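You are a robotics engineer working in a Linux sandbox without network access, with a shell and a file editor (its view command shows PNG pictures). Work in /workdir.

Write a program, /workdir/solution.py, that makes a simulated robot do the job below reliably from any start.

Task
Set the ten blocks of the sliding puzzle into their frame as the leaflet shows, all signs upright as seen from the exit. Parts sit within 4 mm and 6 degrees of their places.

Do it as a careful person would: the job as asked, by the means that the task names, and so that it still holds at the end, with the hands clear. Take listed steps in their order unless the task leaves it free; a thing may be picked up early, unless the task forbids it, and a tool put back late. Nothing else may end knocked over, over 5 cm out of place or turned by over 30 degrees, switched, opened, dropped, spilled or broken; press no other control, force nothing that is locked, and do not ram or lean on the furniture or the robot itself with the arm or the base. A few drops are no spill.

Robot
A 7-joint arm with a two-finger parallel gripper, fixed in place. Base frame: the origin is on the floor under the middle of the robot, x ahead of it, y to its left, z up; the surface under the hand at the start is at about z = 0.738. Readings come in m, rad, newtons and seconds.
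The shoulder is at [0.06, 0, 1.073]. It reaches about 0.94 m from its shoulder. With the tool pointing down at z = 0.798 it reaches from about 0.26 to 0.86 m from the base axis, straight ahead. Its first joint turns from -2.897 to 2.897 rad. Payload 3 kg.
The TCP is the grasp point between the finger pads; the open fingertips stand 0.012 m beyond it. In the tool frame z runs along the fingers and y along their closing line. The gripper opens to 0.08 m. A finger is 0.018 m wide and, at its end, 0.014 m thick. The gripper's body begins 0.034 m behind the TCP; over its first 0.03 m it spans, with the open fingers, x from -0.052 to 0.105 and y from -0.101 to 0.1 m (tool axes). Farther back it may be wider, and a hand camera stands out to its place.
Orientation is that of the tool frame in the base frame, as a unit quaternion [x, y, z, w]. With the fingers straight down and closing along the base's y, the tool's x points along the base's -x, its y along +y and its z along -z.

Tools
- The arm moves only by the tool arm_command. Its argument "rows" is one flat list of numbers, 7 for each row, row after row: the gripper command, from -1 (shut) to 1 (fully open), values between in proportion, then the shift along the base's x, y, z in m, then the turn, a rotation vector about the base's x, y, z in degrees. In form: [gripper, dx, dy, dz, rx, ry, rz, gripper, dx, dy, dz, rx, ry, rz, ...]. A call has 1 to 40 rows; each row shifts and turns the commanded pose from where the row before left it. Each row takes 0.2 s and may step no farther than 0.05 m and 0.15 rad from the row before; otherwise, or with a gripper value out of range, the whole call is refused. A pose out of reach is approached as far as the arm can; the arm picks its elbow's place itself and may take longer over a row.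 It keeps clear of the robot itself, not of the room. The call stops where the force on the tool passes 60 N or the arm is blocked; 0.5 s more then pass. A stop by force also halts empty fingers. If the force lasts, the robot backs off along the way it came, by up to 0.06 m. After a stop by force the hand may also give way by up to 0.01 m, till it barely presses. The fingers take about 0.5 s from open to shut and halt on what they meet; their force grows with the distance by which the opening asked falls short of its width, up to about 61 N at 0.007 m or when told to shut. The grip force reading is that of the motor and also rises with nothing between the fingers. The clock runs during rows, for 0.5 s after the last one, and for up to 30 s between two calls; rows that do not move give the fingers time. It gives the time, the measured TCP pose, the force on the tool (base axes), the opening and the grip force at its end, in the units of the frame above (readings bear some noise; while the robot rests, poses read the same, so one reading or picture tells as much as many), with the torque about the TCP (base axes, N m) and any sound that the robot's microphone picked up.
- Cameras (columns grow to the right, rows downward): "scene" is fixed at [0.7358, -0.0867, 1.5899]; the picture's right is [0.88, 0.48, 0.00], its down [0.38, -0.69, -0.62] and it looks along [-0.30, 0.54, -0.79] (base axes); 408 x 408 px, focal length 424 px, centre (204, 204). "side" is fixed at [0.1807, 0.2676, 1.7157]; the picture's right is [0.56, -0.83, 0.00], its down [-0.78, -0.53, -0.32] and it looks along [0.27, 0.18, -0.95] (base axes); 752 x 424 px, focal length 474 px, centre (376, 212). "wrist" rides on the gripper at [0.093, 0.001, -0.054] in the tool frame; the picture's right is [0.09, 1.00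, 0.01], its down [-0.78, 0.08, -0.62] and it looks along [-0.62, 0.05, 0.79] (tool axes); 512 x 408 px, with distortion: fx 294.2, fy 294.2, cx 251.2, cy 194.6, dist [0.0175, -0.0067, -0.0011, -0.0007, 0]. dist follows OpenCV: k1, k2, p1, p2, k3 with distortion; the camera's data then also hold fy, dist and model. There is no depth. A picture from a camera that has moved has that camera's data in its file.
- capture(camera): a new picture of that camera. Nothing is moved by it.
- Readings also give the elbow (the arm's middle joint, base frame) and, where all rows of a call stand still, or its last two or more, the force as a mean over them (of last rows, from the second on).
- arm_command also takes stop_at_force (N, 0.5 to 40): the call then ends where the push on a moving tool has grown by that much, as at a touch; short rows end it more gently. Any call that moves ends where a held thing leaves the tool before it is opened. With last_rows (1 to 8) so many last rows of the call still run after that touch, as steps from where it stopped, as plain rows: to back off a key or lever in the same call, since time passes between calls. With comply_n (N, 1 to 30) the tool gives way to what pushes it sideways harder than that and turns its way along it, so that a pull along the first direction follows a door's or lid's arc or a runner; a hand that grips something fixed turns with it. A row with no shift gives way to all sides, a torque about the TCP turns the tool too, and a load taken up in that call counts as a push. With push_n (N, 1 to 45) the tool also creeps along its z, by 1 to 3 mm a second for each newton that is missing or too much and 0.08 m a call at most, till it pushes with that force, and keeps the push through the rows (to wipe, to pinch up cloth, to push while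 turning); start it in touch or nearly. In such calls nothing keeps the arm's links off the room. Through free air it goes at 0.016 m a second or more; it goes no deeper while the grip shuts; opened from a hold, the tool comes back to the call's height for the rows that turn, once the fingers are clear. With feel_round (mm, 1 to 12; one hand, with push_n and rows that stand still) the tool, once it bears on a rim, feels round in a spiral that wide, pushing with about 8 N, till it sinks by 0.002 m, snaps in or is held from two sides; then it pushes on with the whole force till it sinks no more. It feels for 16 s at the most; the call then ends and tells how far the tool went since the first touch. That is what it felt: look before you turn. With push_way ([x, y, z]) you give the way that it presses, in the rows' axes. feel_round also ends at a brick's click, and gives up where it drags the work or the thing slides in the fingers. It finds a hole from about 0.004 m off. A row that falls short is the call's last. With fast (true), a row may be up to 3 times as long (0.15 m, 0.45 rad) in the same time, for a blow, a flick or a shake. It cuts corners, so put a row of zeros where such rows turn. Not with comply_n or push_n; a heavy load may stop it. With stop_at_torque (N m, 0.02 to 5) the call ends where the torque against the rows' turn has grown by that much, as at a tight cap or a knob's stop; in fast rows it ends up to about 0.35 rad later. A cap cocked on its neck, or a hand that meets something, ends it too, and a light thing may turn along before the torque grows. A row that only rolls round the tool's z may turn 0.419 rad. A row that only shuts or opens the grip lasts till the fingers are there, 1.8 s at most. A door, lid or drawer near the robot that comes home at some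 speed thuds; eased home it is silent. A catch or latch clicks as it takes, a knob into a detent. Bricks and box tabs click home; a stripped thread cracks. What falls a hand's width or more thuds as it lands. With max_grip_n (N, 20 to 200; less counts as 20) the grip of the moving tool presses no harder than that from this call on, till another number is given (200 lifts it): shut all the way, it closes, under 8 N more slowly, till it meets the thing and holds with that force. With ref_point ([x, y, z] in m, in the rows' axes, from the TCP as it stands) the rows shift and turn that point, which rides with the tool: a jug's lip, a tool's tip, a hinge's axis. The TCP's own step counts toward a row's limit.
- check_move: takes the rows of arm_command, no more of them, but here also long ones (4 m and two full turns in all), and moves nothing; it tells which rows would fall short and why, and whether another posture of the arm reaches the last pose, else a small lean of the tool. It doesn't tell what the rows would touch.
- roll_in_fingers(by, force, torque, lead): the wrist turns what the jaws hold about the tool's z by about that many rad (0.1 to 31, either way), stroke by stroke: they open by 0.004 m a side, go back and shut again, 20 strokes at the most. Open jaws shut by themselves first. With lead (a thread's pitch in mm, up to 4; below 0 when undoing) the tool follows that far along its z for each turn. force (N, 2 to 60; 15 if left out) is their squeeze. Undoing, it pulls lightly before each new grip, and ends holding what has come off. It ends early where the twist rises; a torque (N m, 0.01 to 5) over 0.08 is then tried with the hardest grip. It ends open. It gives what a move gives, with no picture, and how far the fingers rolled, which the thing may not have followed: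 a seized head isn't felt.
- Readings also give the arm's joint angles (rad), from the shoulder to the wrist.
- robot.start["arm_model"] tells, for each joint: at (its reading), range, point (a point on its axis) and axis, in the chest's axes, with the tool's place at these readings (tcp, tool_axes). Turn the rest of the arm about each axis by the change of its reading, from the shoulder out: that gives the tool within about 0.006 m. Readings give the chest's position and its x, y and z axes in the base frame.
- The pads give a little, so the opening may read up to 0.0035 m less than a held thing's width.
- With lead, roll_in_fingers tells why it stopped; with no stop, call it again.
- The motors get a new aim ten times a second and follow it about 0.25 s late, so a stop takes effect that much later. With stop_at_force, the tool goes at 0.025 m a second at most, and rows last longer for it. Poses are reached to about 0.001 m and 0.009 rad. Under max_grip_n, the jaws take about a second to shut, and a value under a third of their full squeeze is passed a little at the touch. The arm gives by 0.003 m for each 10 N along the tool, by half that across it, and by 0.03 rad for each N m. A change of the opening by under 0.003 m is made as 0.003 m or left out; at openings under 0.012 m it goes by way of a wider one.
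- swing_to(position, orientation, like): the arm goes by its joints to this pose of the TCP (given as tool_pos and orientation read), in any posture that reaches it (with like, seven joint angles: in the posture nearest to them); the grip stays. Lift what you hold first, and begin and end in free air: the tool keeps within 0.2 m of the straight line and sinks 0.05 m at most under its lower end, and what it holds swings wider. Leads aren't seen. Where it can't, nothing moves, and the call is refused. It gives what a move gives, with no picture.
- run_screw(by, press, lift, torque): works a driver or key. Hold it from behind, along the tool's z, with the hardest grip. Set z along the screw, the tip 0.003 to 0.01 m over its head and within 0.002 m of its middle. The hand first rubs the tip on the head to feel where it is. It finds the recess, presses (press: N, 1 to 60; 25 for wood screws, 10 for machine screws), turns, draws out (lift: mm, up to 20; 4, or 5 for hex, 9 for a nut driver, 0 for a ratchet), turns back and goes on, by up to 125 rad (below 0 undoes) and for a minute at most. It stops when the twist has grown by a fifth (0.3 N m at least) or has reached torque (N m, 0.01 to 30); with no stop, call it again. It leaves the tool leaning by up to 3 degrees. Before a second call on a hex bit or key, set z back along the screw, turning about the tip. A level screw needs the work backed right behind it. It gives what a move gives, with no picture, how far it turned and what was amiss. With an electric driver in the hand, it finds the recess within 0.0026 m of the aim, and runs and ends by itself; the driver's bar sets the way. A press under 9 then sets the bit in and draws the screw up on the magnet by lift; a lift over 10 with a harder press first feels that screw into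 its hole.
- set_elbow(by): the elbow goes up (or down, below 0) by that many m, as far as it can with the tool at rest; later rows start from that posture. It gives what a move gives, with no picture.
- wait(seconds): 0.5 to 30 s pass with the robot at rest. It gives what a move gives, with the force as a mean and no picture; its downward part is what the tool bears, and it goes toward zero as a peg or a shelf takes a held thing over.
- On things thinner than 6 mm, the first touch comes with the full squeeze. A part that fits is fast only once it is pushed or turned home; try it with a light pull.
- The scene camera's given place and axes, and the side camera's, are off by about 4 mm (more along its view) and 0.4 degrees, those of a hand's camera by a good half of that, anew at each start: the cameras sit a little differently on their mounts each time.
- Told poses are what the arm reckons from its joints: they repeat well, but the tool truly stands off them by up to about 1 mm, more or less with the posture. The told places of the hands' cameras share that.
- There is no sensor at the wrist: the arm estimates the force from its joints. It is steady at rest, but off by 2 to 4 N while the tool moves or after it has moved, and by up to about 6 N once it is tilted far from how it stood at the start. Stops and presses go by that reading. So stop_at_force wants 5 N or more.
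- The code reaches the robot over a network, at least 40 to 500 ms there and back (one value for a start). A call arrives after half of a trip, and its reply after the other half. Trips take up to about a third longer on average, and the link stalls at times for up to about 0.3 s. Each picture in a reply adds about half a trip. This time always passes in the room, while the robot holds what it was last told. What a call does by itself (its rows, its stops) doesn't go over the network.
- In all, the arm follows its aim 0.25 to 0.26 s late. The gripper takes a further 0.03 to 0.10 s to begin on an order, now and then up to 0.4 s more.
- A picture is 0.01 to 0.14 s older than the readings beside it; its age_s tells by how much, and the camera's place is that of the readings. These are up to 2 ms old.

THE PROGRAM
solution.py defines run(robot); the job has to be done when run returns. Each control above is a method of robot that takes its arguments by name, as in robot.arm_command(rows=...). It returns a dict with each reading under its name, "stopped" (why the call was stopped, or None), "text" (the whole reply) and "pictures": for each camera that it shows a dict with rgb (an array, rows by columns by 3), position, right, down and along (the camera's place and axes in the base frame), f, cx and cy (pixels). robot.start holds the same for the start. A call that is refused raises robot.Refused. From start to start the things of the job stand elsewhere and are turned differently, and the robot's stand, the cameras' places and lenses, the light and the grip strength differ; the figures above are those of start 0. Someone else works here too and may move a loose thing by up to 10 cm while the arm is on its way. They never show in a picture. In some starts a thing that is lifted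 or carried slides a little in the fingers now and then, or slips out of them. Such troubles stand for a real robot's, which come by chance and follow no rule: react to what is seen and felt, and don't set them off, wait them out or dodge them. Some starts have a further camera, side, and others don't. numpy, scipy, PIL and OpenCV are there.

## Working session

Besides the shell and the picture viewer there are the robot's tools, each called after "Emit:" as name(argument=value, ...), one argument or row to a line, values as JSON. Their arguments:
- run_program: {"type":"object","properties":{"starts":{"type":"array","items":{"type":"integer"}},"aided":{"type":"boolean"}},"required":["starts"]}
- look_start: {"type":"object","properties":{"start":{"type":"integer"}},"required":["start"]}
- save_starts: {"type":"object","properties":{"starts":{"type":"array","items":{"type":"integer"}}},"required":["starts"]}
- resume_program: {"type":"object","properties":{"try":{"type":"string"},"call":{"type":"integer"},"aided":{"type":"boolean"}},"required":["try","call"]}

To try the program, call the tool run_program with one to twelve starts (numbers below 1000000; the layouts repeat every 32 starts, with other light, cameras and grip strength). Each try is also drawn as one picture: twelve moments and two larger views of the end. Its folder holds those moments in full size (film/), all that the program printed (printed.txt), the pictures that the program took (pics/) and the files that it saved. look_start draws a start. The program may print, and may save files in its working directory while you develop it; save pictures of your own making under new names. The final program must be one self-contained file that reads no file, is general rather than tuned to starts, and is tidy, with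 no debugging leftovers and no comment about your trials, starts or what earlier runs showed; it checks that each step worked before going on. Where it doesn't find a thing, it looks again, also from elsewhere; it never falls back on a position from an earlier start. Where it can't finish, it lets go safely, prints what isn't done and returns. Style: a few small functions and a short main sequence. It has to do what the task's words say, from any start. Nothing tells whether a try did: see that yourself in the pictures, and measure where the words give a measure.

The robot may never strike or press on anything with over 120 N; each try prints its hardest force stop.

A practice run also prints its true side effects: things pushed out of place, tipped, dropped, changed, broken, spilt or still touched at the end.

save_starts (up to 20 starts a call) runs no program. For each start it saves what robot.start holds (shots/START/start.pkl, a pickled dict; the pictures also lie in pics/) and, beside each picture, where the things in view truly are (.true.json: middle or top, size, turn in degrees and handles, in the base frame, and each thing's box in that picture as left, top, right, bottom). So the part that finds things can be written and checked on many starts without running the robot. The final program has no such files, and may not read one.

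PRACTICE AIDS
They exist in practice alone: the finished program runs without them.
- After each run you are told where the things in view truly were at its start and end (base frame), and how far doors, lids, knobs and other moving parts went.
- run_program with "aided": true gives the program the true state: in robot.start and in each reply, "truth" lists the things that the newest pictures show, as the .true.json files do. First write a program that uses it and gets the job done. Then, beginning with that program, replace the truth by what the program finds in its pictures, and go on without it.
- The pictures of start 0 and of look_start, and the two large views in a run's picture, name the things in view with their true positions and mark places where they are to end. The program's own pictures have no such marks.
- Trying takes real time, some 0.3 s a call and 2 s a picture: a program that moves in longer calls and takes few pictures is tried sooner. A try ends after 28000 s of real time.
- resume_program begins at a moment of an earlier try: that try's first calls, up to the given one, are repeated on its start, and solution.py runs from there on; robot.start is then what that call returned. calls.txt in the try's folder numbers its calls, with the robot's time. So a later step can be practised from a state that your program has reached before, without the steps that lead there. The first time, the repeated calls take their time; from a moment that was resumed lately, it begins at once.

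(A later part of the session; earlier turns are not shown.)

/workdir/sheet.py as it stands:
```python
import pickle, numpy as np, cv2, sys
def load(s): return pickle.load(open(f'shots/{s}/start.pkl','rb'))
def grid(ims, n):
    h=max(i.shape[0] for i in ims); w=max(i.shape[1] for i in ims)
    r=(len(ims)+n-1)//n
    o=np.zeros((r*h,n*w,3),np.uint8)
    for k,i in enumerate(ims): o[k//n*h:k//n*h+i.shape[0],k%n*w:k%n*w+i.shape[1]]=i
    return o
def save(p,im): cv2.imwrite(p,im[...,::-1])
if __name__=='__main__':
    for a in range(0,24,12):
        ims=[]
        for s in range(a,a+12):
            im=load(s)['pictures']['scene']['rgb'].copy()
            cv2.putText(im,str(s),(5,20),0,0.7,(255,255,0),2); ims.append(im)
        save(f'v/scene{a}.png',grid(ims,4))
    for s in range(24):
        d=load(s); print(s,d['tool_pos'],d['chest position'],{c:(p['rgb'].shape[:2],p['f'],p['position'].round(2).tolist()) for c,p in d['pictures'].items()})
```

View /workdir/v/side0.png

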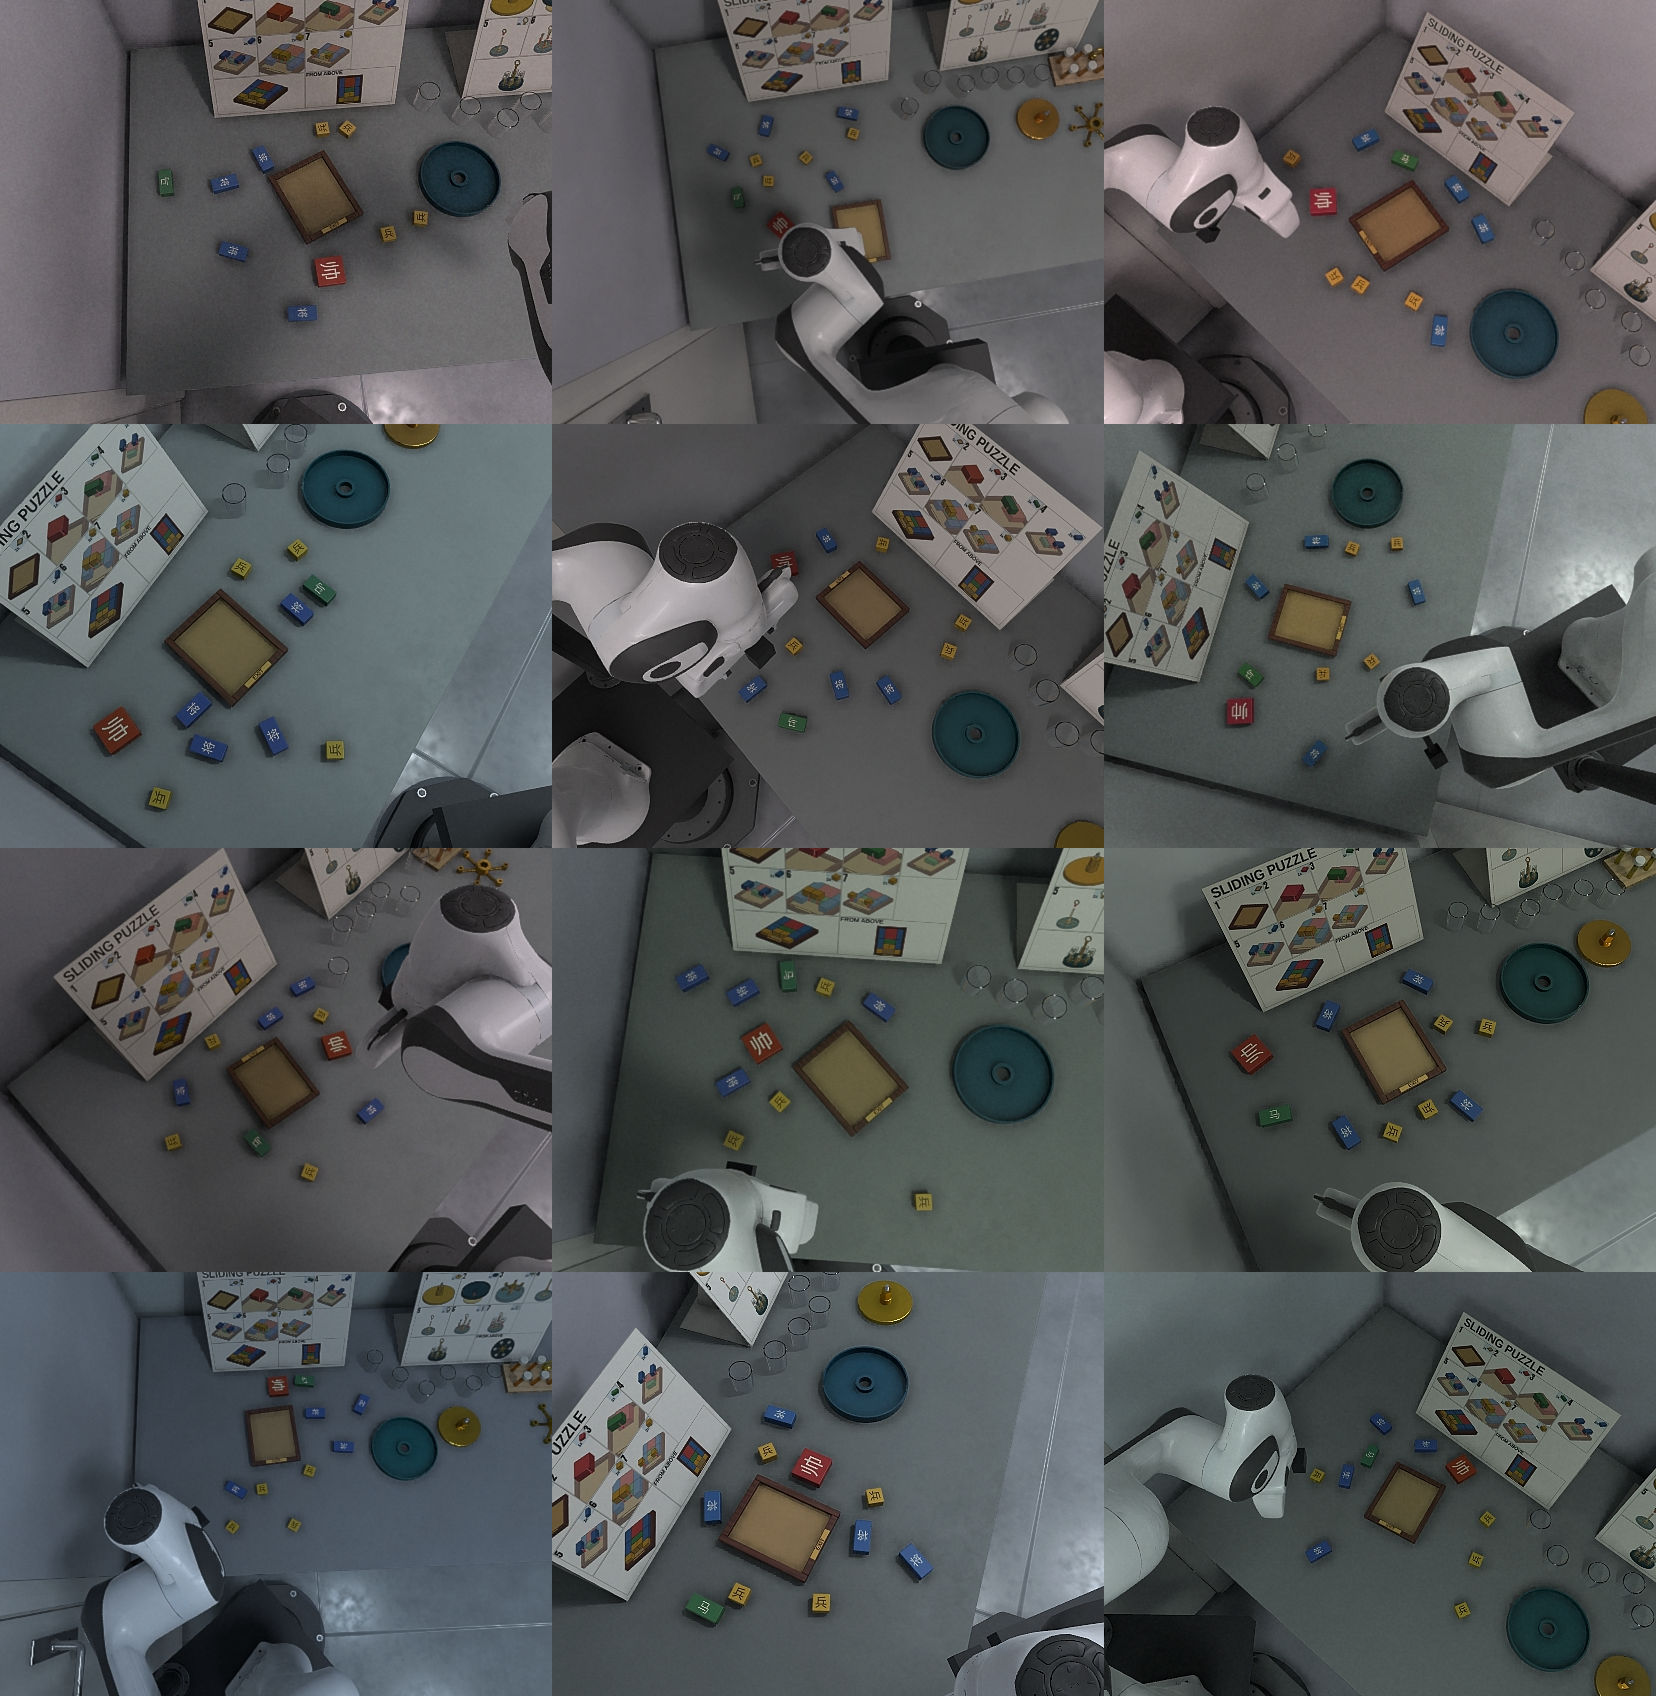

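View /workdir/v/wrist0.png

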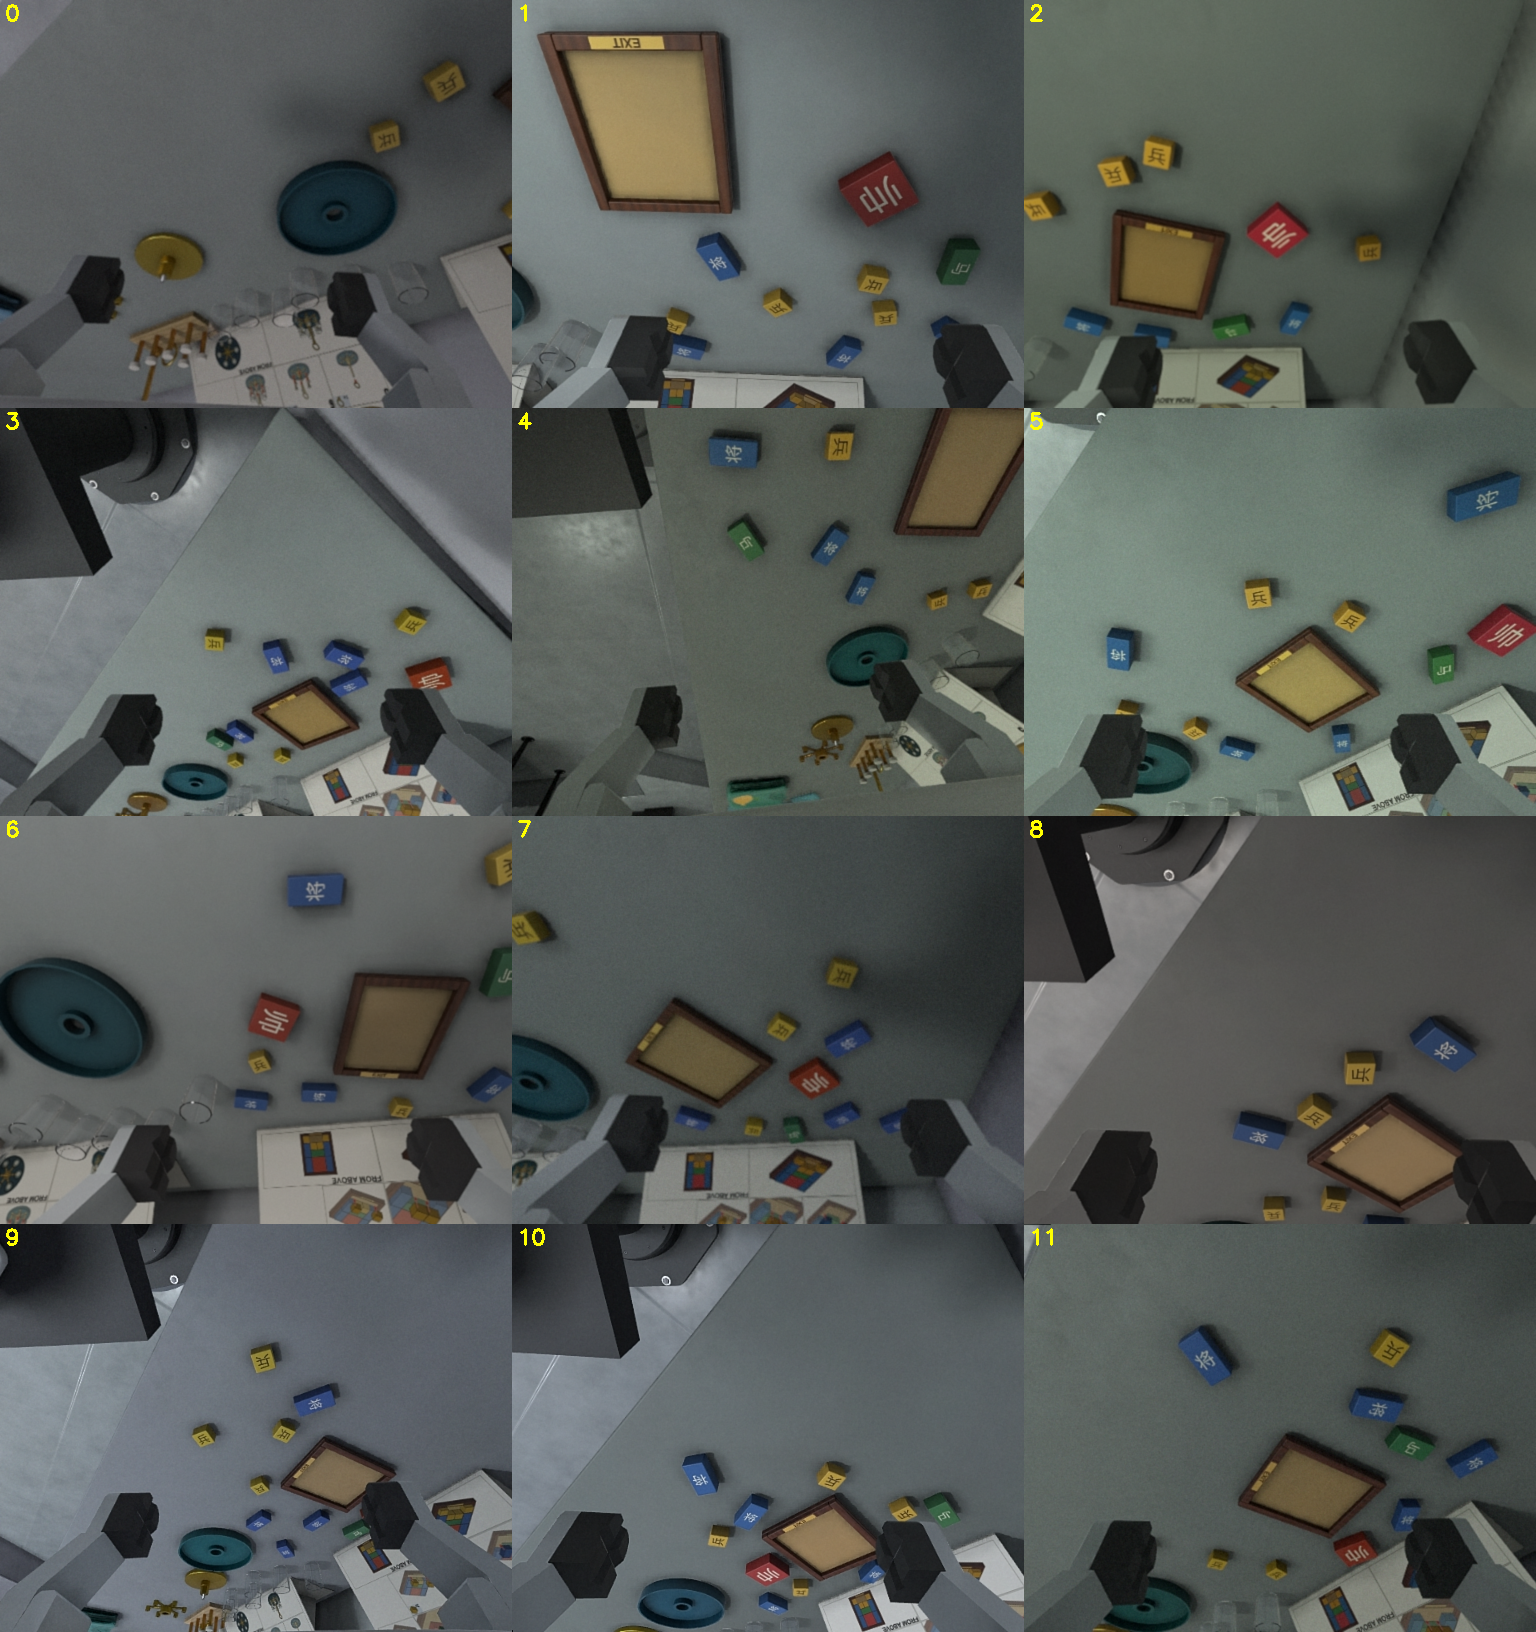

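```bash
cd /workdir && cat > geo.py <<'EOF'
import numpy as np, cv2, json, glob, pickle
def KD(p):
    K=np.array([[p['f'],0,p['cx']],[0,p.get('fy',p['f']),p['cy']],[0,0,1.]]); return K,np.array(p.get('dist',np.zeros(5)),float)
def axes(p): return np.array([p['right'],p['down'],p['along']],float)
def rays(p,uv):
    K,D=KD(p); n=cv2.undistortPoints(np.array(uv,float).reshape(-1,1,2),K,D).reshape(-1,2)
    return np.c_[n,np.ones(len(n))]@axes(p)
def onz(p,uv,z):
    r=rays(p,uv); c=np.array(p['position']); return c+r*((z-c[2])/r[:,2:3])
def proj(p,X):
    K,D=KD(p); c=(np.asarray(X,float)-p['position'])@axes(p).T
    x=c[...,0]/c[...,2]; y=c[...,1]/c[...,2]; r=x*x+y*y
    k=1+D[0]*r+D[1]*r*r+D[4]*r**3
    xd=x*k+2*D[2]*x*y+D[3]*(r+2*x*x); yd=y*k+D[2]*(r+2*y*y)+2*D[3]*x*y
    return np.stack([K[0,0]*xd+K[0,2],K[1,1]*yd+K[1,2]],-1)
def truth(s):
    T={}
    for f in glob.glob(f'/workdir/shots/{s}/pics/*.true.json'):
        for t in json.load(open(f))['things']: T[(t['name'],tuple(t['centre']))]=t
    return list(T.values())
def tri(ps,uvs):
    A=np.zeros((3,3));b=np.zeros(3)
    for p,uv in zip(ps,uvs):
        r=rays(p,[uv])[0]; r/=np.linalg.norm(r); M=np.eye(3)-np.outer(r,r); A+=M; b+=M@p['position']
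    return np.linalg.solve(A,b)
EOF
python3 - <<'EOF'
from sheet import *; from geo import *
d=load(0)['pictures']
print(onz(d['side'],[[313,117],[496,105]],0.738))
print(onz(d['scene'],[[289,174],[349,319]],0.738))
d=load(2)['pictures']
for a,b in [((1070-816,181),(1386-1104+100,111)),((1148-816,239),(1523-1104+100,205)),((1108-816,108),(1426-1104+100,13)),((1189-816,157),(1574-1104+100,110))]:
    print(tri([d['scene'],d['side']],[a,b]))
EOF
```

```text
[[0.5703585  0.7079435  0.738     ]
 [0.83780437 0.36864095 0.738     ]]
[[0.56261556 0.70229984 0.738     ]
 [0.82775679 0.37839063 0.738     ]]
[0.89346296 0.02417935 0.75034536]
[ 0.88078667 -0.3807544   0.75656861]
[1.02706225 0.01800346 0.98720105]
[ 1.01697339 -0.36007356  0.97334954]
```

Emit:
look_start(
  start=1,
)

```text
time_s: 0.0
tool_pos: [0.4695, 0.2766, 0.9889]
orientation: [0.0, 1.0, 0.0, 0.0]
force: [0.0, 0.0, 0.0]
wrist_torque: [0.0, 0.0, 0.0]
gripper_width: 0.08
gripper_force: 0.1
joint angles: [0.579, -0.051, 0.014, 2.358, 0.0, 0.834, 0.593]
elbow: [0.115, 0.037, 1.393]
chest position: [-0.0, 0.0, 1.0731]
chest axes: [[1.0, 0.0, 0.0], [0.0, 1.0, 0.0], [0.0, 0.0, 1.0]]
pictures: runs/003_start1/pics/000_scene.png, runs/003_start1/pics/000_wrist.png, runs/003_start1/pics/000_side.png
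```

```bash
cd /workdir && cat > solution.py <<'EOF'
import numpy as np, pickle
from scipy.spatial.transform import Rotation as Rot
def run(robot):
    s=robot.start; w=s['pictures']['wrist']
    R0=Rot.from_quat(s['orientation']).as_matrix()
    cp=R0.T@(w['position']-np.array(s['tool_pos'])); CA=R0.T@np.array([w['right'],w['down'],w['along']]).T
    print(s.keys()); print(s.get('truth'))
    def view(target,dirn,dist,downhint):
        a=np.array(dirn,float);a/=np.linalg.norm(a)
        r=np.cross(downhint,a);r/=np.linalg.norm(r);d=np.cross(a,r)
        R=Rot.from_matrix(np.array([r,d,a]).T@CA.T)
        p=np.array(target)-a*dist-R.apply(cp)
        try:
            o=robot.swing_to(position=p.tolist(),orientation=R.as_quat().tolist())
            print(o['text'])
            o=robot.capture(camera='wrist'); print(o.keys(), o['text'])
        except robot.Refused as e: print('refused',e,p)
    A=np.array([0.566,0.705,0.738]);B=np.array([0.833,0.373,0.738])
    u=(B-A)/np.linalg.norm(B-A); n=np.array([-u[1],u[0],0])
    up=n*0.5+np.array([0,0,0.866]); nn=n*0.866-np.array([0,0,0.5])
    nn2=n*0.75-np.array([0,0,0.66])
    view((A+B)/2+up*0.16,nn,0.36,[0,0,1])
    for a,h in [(0.07,0.22),(0.16,0.22),(0.27,0.22),(0.36,0.22),(0.27,0.13),(0.16,0.13),(0.07,0.13),(0.11,0.05),(0.32,0.05)]:
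        view(A+u*a+up*h,nn2,0.19,[0,0,1])
    o=robot.arm_command(rows=[1,-0.02,-0.02,0.03,0,0,0]*3); print(o['text'],o.keys(),o['pictures'].keys())
    o=robot.check_move(rows=[1,0.5,0.5,0,0,0,0]); print(o)
EOF
```

```text
(no output)
```

Emit:
run_program(
  starts=[0],
  aided=true,
)

```text
start 0: the program ran to its end; ended at 10 s after 15 calls; force stops 0; side effects: none; picture: runs/004_start0/film.png
truly, at the start (base frame, m): puzzle frame middle [0.53, 0.399, 0.747], turned -27.0 degrees; big red block middle [0.407, 0.285, 0.748], turned -139.0 degrees; wide green block middle [0.373, 0.687, 0.748], turned 43.0 degrees; long blue block middle [0.443, 0.579, 0.748], turned -130.0 degrees; long blue block middle [0.538, 0.543, 0.748], turned -29.0 degrees; long blue block middle [0.304, 0.285, 0.748], turned -143.0 degrees; long blue block middle [0.329, 0.474, 0.748], turned -162.0 degrees; small yellow block middle [0.543, 0.226, 0.748], turned -45.0 degrees; small yellow block middle [0.707, 0.426, 0.748], turned -98.0 degrees; small yellow block middle [0.611, 0.187, 0.748], turned 27.0 degrees; small yellow block middle [0.674, 0.473, 0.748], turned 42.0 degrees; drip dish middle [0.742, 0.16, 0.748], turned -78.0 degrees; stand foot middle [0.877, -0.097, 0.767], turned -14.0 degrees
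truly, at the end (base frame, m): puzzle frame middle [0.53, 0.399, 0.747], turned -27.0 degrees; big red block middle [0.407, 0.285, 0.748], turned -139.0 degrees; wide green block middle [0.373, 0.687, 0.748], turned 43.0 degrees; long blue block middle [0.443, 0.579, 0.748], turned -130.0 degrees; long blue block middle [0.538, 0.543, 0.748], turned -29.0 degrees; long blue block middle [0.304, 0.285, 0.748], turned -143.0 degrees; long blue block middle [0.329, 0.474, 0.748], turned -162.0 degrees; small yellow block middle [0.543, 0.226, 0.748], turned -45.0 degrees; small yellow block middle [0.707, 0.426, 0.748], turned -98.0 degrees; small yellow block middle [0.611, 0.187, 0.748], turned 27.0 degrees; small yellow block middle [0.674, 0.473, 0.748], turned 42.0 degrees; leaflet middle [0.772, 0.594, 0.871], turned -51.0 degrees; small tea glass middle [0.867, 0.316, 0.768], turned 0.0 degrees; small tea glass middle [0.884, 0.224, 0.768], turned -51.0 degrees; drip dish middle [0.742, 0.16, 0.748], turned -78.0 degrees; small tea glass middle [0.902, 0.142, 0.768], turned -24.0 degrees
 short': 'row 1 (row 1: the arm is stretched; short by 0.608 m and 0.0 rad; no clear posture reaches the last pose from here)', 'truth': [{'name': 'puzzle frame', 'centre': [0.53, 0.399, 0.747], 'size': [0.141, 0.17, 0.018], 'yaw': -27.0, 'tilt': 0, 'foot_top_z': [0.738, 0.756]}, {'name': 'big red block', 'centre': [0.407, 0.285, 0.748], 'size': [0.057, 0.057, 0.02], 'yaw': -139.0, 'tilt': 0, 'foot_top_z': [0.738, 0.758]}, {'name': 'wide green block', 'centre': [0.373, 0.687, 0.748], 'size': [0.057, 0.028, 0.02], 'yaw': 43.0, 'tilt': 0, 'foot_top_z': [0.738, 0.758]}, {'name': 'long blue block', 'centre': [0.443, 0.579, 0.748], 'size': [0.028, 0.057, 0.02], 'yaw': -130.0, 'tilt':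 0, 'foot_top_z': [0.738, 0.758]}, {'name': 'long blue block', 'centre': [0.538, 0.543, 0.748], 'size': [0.028, 0.057, 0.02], 'yaw': -29.0, 'tilt': 0, 'foot_top_z': [0.738, 0.758]}, {'name': 'long blue block', 'centre': [0.304, 0.285, 0.748], 'size': [0.028, 0.057, 0.02], 'yaw': -143.0, 'tilt': 0, 'foot_top_z': [0.738, 0.758]}, {'name': 'long blue block', 'centre': [0.329, 0.474, 0.748], 'size': [0.028, 0.057, 0.02], 'yaw': -162.0, 'tilt': 0, 'foot_top_z': [0.738, 0.758]}, {'name': 'small yellow block', 'centre': [0.543, 0.226, 0.748], 'size': [0.028, 0.028, 0.02], 'yaw': -45.0, 'tilt': 0, 'foot_top_z': [0.738, 0.758]}, {'name': 'small yellow block', 'centre': [0.707, 0.426, 0.748], 'size': [0.028, 0.028, 0.02], 'yaw': -98.0, 'tilt': 0, 'foot_top_z': [0.738, 0.758]}, {'name': 'small yellow block', 'centre': [0.611, 0.187, 0.748], 'size': [0.028, 0.028, 0.02], 'yaw': 27.0, 'tilt': 0, 'foot_top_z': [0.738, 0.758]}, {'name': 'small yellow block', 'centre': [0.674, 0.473, 0.748], 'size': [0.028, 0.028, 0.02], 'yaw': 42.0, 'tilt': 0, 'foot_top_z': [0.738, 0.758]}, {'name': 'leaflet', 'centre': [0.772, 0.594, 0.871], 'size': [0.421, 0.193, 0.266], 'yaw': -51.0, 'tilt': 0, 'foot_top_z': [0.738, 1.004]}, {'name': 'small tea glass', 'centre': [0.867, 0.316, 0.768], 'size': [0.048, 0.047, 0.06], 'yaw': 0.0, 'tilt': 0, 'foot_top_z': [0.738, 0.798]}, {'name': 'small tea glass', 'centre': [0.884, 0.224, 0.768], 'size': [0.048, 0.047, 0.06], 'yaw': -51.0, 'tilt': 0, 'foot_top_z': [0.738, 0.798]}, {'name': 'drip dish', 'centre': [0.742, 0.16, 0.748], 'size': [0.173, 0.173, 0.021], 'yaw': -78.0, 'tilt': 0, 'foot_top_z': [0.738, 0.759]}, {'name': 'small tea glass', 'centre': [0.902, 0.142, 0.768], 'size': [0.048, 0.047, 0.06], 'yaw': -24.0, 'tilt': 0, 'foot_top_z': [0.738, 0.798]}], 'pictures':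 {}}
```

```bash
cd /workdir && ls runs/004_start0 runs/004_start0/pics; cut -c1-300 runs/004_start0/printed.txt | grep -v '^chest\|^elbow\|^grip\|^wrist_t' | head -70; cat runs/004_start0/calls.txt | cut -c1-200
```

```text
runs/004_start0:
calls.txt
film
film.png
pics
printed.txt
solution.py

runs/004_start0/pics:
000_scene.json
000_scene.png
000_side.json
000_side.png
000_wrist.json
000_wrist.png
002_wrist.json
002_wrist.png
012_wrist.json
012_wrist.png
014_wrist.json
014_wrist.png
dict_keys(['stopped', 'text', 'time_s', 'tool_pos', 'orientation', 'force', 'wrist_torque', 'gripper_width', 'gripper_force', 'joint angles', 'elbow', 'chest position', 'chest axes', 'truth', 'pictures', 'arm_model'])
[{'name': 'puzzle frame', 'centre': [0.53, 0.399, 0.747], 'size': [0.141, 0.17, 0.018], 'yaw': -27.0, 'tilt': 0, 'foot_top_z': [0.738, 0.756]}, {'name': 'big red block', 'centre': [0.407, 0.285, 0.748], 'size': [0.057, 0.057, 0.02], 'yaw': -139.0, 'tilt': 0, 'foot_top_z': [0.738, 0.758]}, {'name': '
time_s: 1.6
tool_pos: [0.6051, 0.4543, 1.0391]
orientation: [-0.285, 0.94, 0.074, 0.173]
force: [2.2, -0.7, 0.9]
joint angles: [0.531, 0.354, 0.178, 1.805, -0.098, 0.611, 0.166]
dict_keys(['stopped', 'text', 'taken', 'truth', 'pictures']) taken
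refused it found no way there; nothing moved [0.6679718  0.68609217 1.01640102]
refused it found no way there; nothing moved [0.72437451 0.61595848 1.01640102]
refused it found no way there; nothing moved [0.79331114 0.53023952 1.01640102]
refused it found no way there; nothing moved [0.84971384 0.46010582 1.01640102]
refused it found no way there; nothing moved [0.75824429 0.50203817 0.93846102]
refused it found no way there; nothing moved [0.68930766 0.58775713 0.93846102]
refused it found no way there; nothing moved [0.63290496 0.65789082 0.93846102]
time_s: 5.4
tool_pos: [0.6262, 0.6016, 0.8688]
orientation: [-0.29, 0.953, 0.039, 0.083]
force: [0.5, 0.0, 1.2]
joint angles: [0.822, 1.1, -0.009, 0.904, -0.01, 0.955, 0.234]
dict_keys(['stopped', 'text', 'taken', 'truth', 'pictures']) taken
time_s: 7.7
tool_pos: [0.7576, 0.4393, 0.8694]
orientation: [-0.29, 0.953, 0.039, 0.083]
force: [-0.4, -1.1, -0.2]
joint angles: [0.55, 1.087, 0.012, 0.925, 0.026, 0.948, -0.051]
dict_keys(['stopped', 'text', 'taken', 'truth', 'pictures']) taken
time_s: 9.9
tool_pos: [0.6987, 0.3784, 0.9587]
orientation: [-0.29, 0.953, 0.039, 0.083]
force: [-0.2, 0.8, 1.1]
joint angles: [0.511, 0.618, 0.021, 1.518, 0.035, 0.826, -0.086]
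joints allow a turn about the tool's z of: [2.443, -4.014]
{'stopped': None, 'text': 'would fall short: row 1 (row 1: the arm is stretched; short by 0.608 m and 0.0 rad; no clear posture reaches the last pose from here)', 'would fall short': 'row 1 (row 1: the arm is stretched; short by 0.608 m and 0.0 rad; no clear posture reaches the last pose from here)'
1 1.6 s swing_to
2 1.8 s capture
3 5.4 s swing_to
4 5.5 s capture
5 7.7 s swing_to
6 7.8 s capture
7 9.9 s arm_command
8 10.1 s check_move
```

View /workdir/runs/004_start0/film.png

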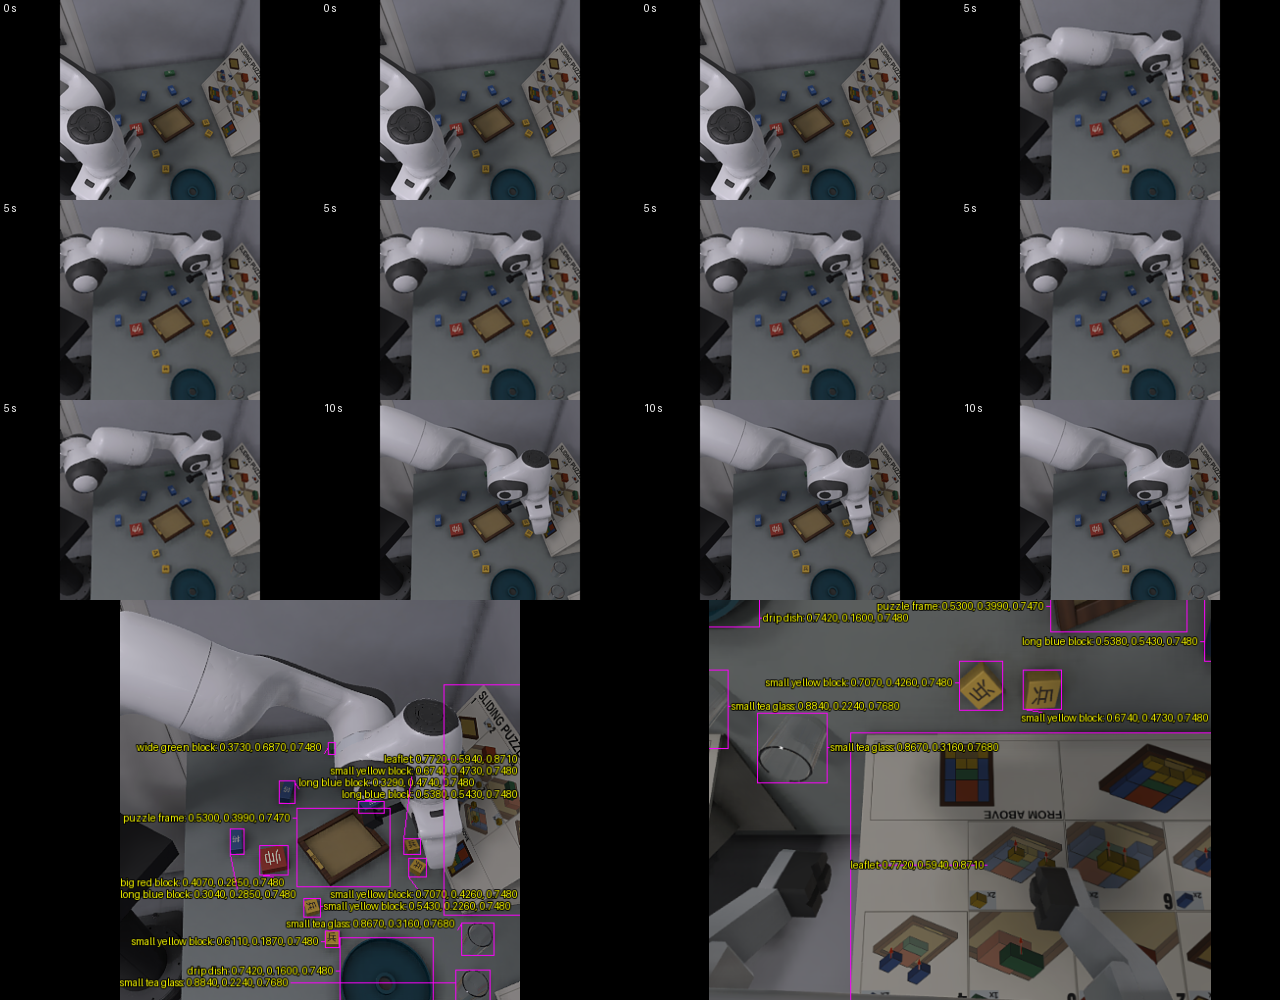

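```bash
cd /workdir && python3 - <<'EOF'
import cv2, numpy as np
a=cv2.imread('runs/004_start0/pics/002_wrist.png')[::-1,::-1]
a=cv2.resize(a[20:360,50:470],None,fx=3.2,fy=3.2,interpolation=cv2.INTER_CUBIC)
b=np.hstack([cv2.imread(f'runs/004_start0/pics/{n}_wrist.png')[::-1,::-1] for n in ('012','014')])
b=cv2.resize(b,(a.shape[1],int(b.shape[0]*a.shape[1]/b.shape[1])),interpolation=cv2.INTER_CUBIC)
cv2.imwrite('v/leaf.png',np.clip(np.vstack([a,b])*1.6,0,255).astype(np.uint8))
EOF
```

```text
(no output)
```

View /workdir/v/leaf.png

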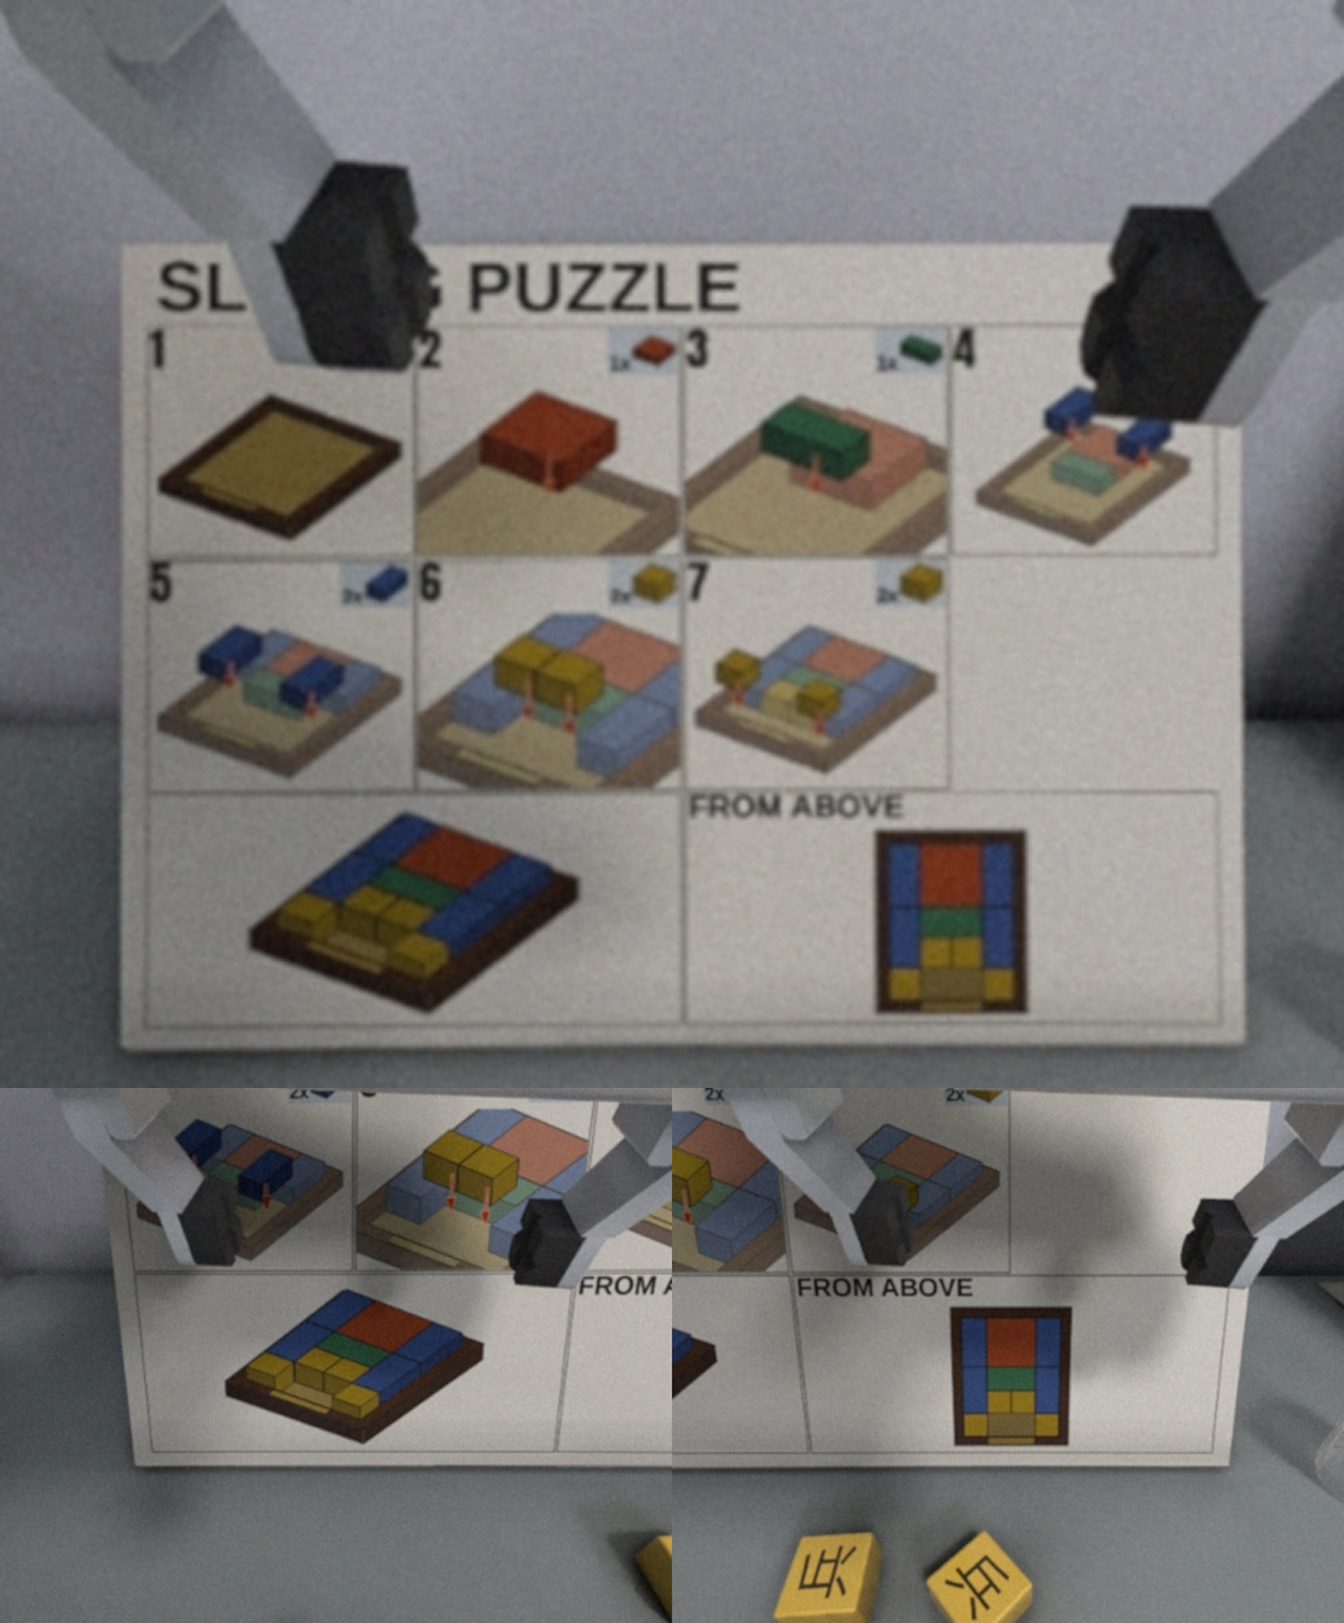

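Emit:
save_starts(
  starts=[32,33,34,35,36,37,38,39,40,41,42,43,44,45,46,47,48,49,50,51],
)

```text
shots/32: start.pkl, pics/000_scene.true.json, pics/000_wrist.true.json, pics/000_side.true.json
shots/33: start.pkl, pics/000_scene.true.json, pics/000_wrist.true.json, pics/000_side.true.json
shots/34: start.pkl, pics/000_scene.true.json, pics/000_wrist.true.json, pics/000_side.true.json
shots/35: start.pkl, pics/000_scene.true.json, pics/000_wrist.true.json, pics/000_side.true.json
shots/36: start.pkl, pics/000_scene.true.json, pics/000_wrist.true.json, pics/000_side.true.json
shots/37: start.pkl, pics/000_scene.true.json, pics/000_wrist.true.json, pics/000_side.true.json
shots/38: start.pkl, pics/000_scene.true.json, pics/000_wrist.true.json, pics/000_side.true.json
shots/39: start.pkl, pics/000_scene.true.json, pics/000_wrist.true.json, pics/000_side.true.json
shots/40: start.pkl, pics/000_scene.true.json, pics/000_wrist.true.json, pics/000_side.true.json
shots/41: start.pkl, pics/000_scene.true.json, pics/000_wrist.true.json, pics/000_side.true.json
shots/42: start.pkl, pics/000_scene.true.json, pics/000_wrist.true.json, pics/000_side.true.json
shots/43: start.pkl, pics/000_scene.true.json, pics/000_wrist.true.json, pics/000_side.true.json
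shots/44: start.pkl, pics/000_scene.true.json, pics/000_wrist.true.json, pics/000_side.true.json
shots/45: start.pkl, pics/000_scene.true.json, pics/000_wrist.true.json, pics/000_side.true.json
shots/46: start.pkl, pics/000_scene.true.json, pics/000_wrist.true.json, pics/000_side.true.json
shots/47: start.pkl, pics/000_scene.true.json, pics/000_wrist.true.json, pics/000_side.true.json
shots/48: start.pkl, pics/000_scene.true.json, pics/000_wrist.true.json, pics/000_side.true.json
shots/49: start.pkl, pics/000_scene.true.json, pics/000_wrist.true.json, pics/000_side.true.json
shots/50: start.pkl, pics/000_scene.true.json, pics/000_wrist.true.json, pics/000_side.true.json
shots/51: start.pkl, pics/000_scene.true.json, pics/000_wrist.true.json, pics/000_side.true.json
```

Emit:
save_starts(
  starts=[52,53,54,55,3200,3201,3202,3203,3204,3205,3206,3207,3208,3209,3210,3211,3212,3213,3214,3216],
)

```text
shots/52: start.pkl, pics/000_scene.true.json, pics/000_wrist.true.json, pics/000_side.true.json
shots/53: start.pkl, pics/000_scene.true.json, pics/000_wrist.true.json, pics/000_side.true.json
shots/54: start.pkl, pics/000_scene.true.json, pics/000_wrist.true.json, pics/000_side.true.json
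shots/55: start.pkl, pics/000_scene.true.json, pics/000_wrist.true.json, pics/000_side.true.json
shots/3200: start.pkl, pics/000_scene.true.json, pics/000_wrist.true.json, pics/000_side.true.json
shots/3201: start.pkl, pics/000_scene.true.json, pics/000_wrist.true.json, pics/000_side.true.json
shots/3202: start.pkl, pics/000_scene.true.json, pics/000_wrist.true.json, pics/000_side.true.json
shots/3203: start.pkl, pics/000_scene.true.json, pics/000_wrist.true.json, pics/000_side.true.json
shots/3204: start.pkl, pics/000_scene.true.json, pics/000_wrist.true.json, pics/000_side.true.json
shots/3205: start.pkl, pics/000_scene.true.json, pics/000_wrist.true.json, pics/000_side.true.json
shots/3206: start.pkl, pics/000_scene.true.json, pics/000_wrist.true.json, pics/000_side.true.json
shots/3207: start.pkl, pics/000_scene.true.json, pics/000_wrist.true.json, pics/000_side.true.json
shots/3208: start.pkl, pics/000_scene.true.json, pics/000_wrist.true.json, pics/000_side.true.json
shots/3209: start.pkl, pics/000_scene.true.json, pics/000_wrist.true.json, pics/000_side.true.json
shots/3210: start.pkl, pics/000_scene.true.json, pics/000_wrist.true.json, pics/000_side.true.json
shots/3211: start.pkl, pics/000_scene.true.json, pics/000_wrist.true.json, pics/000_side.true.json
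shots/3212: start.pkl, pics/000_scene.true.json, pics/000_wrist.true.json, pics/000_side.true.json
shots/3213: start.pkl, pics/000_scene.true.json, pics/000_wrist.true.json, pics/000_side.true.json
shots/3214: start.pkl, pics/000_scene.true.json, pics/000_wrist.true.json, pics/000_side.true.json
shots/3216: start.pkl, pics/000_scene.true.json, pics/000_wrist.true.json, pics/000_side.true.json
```

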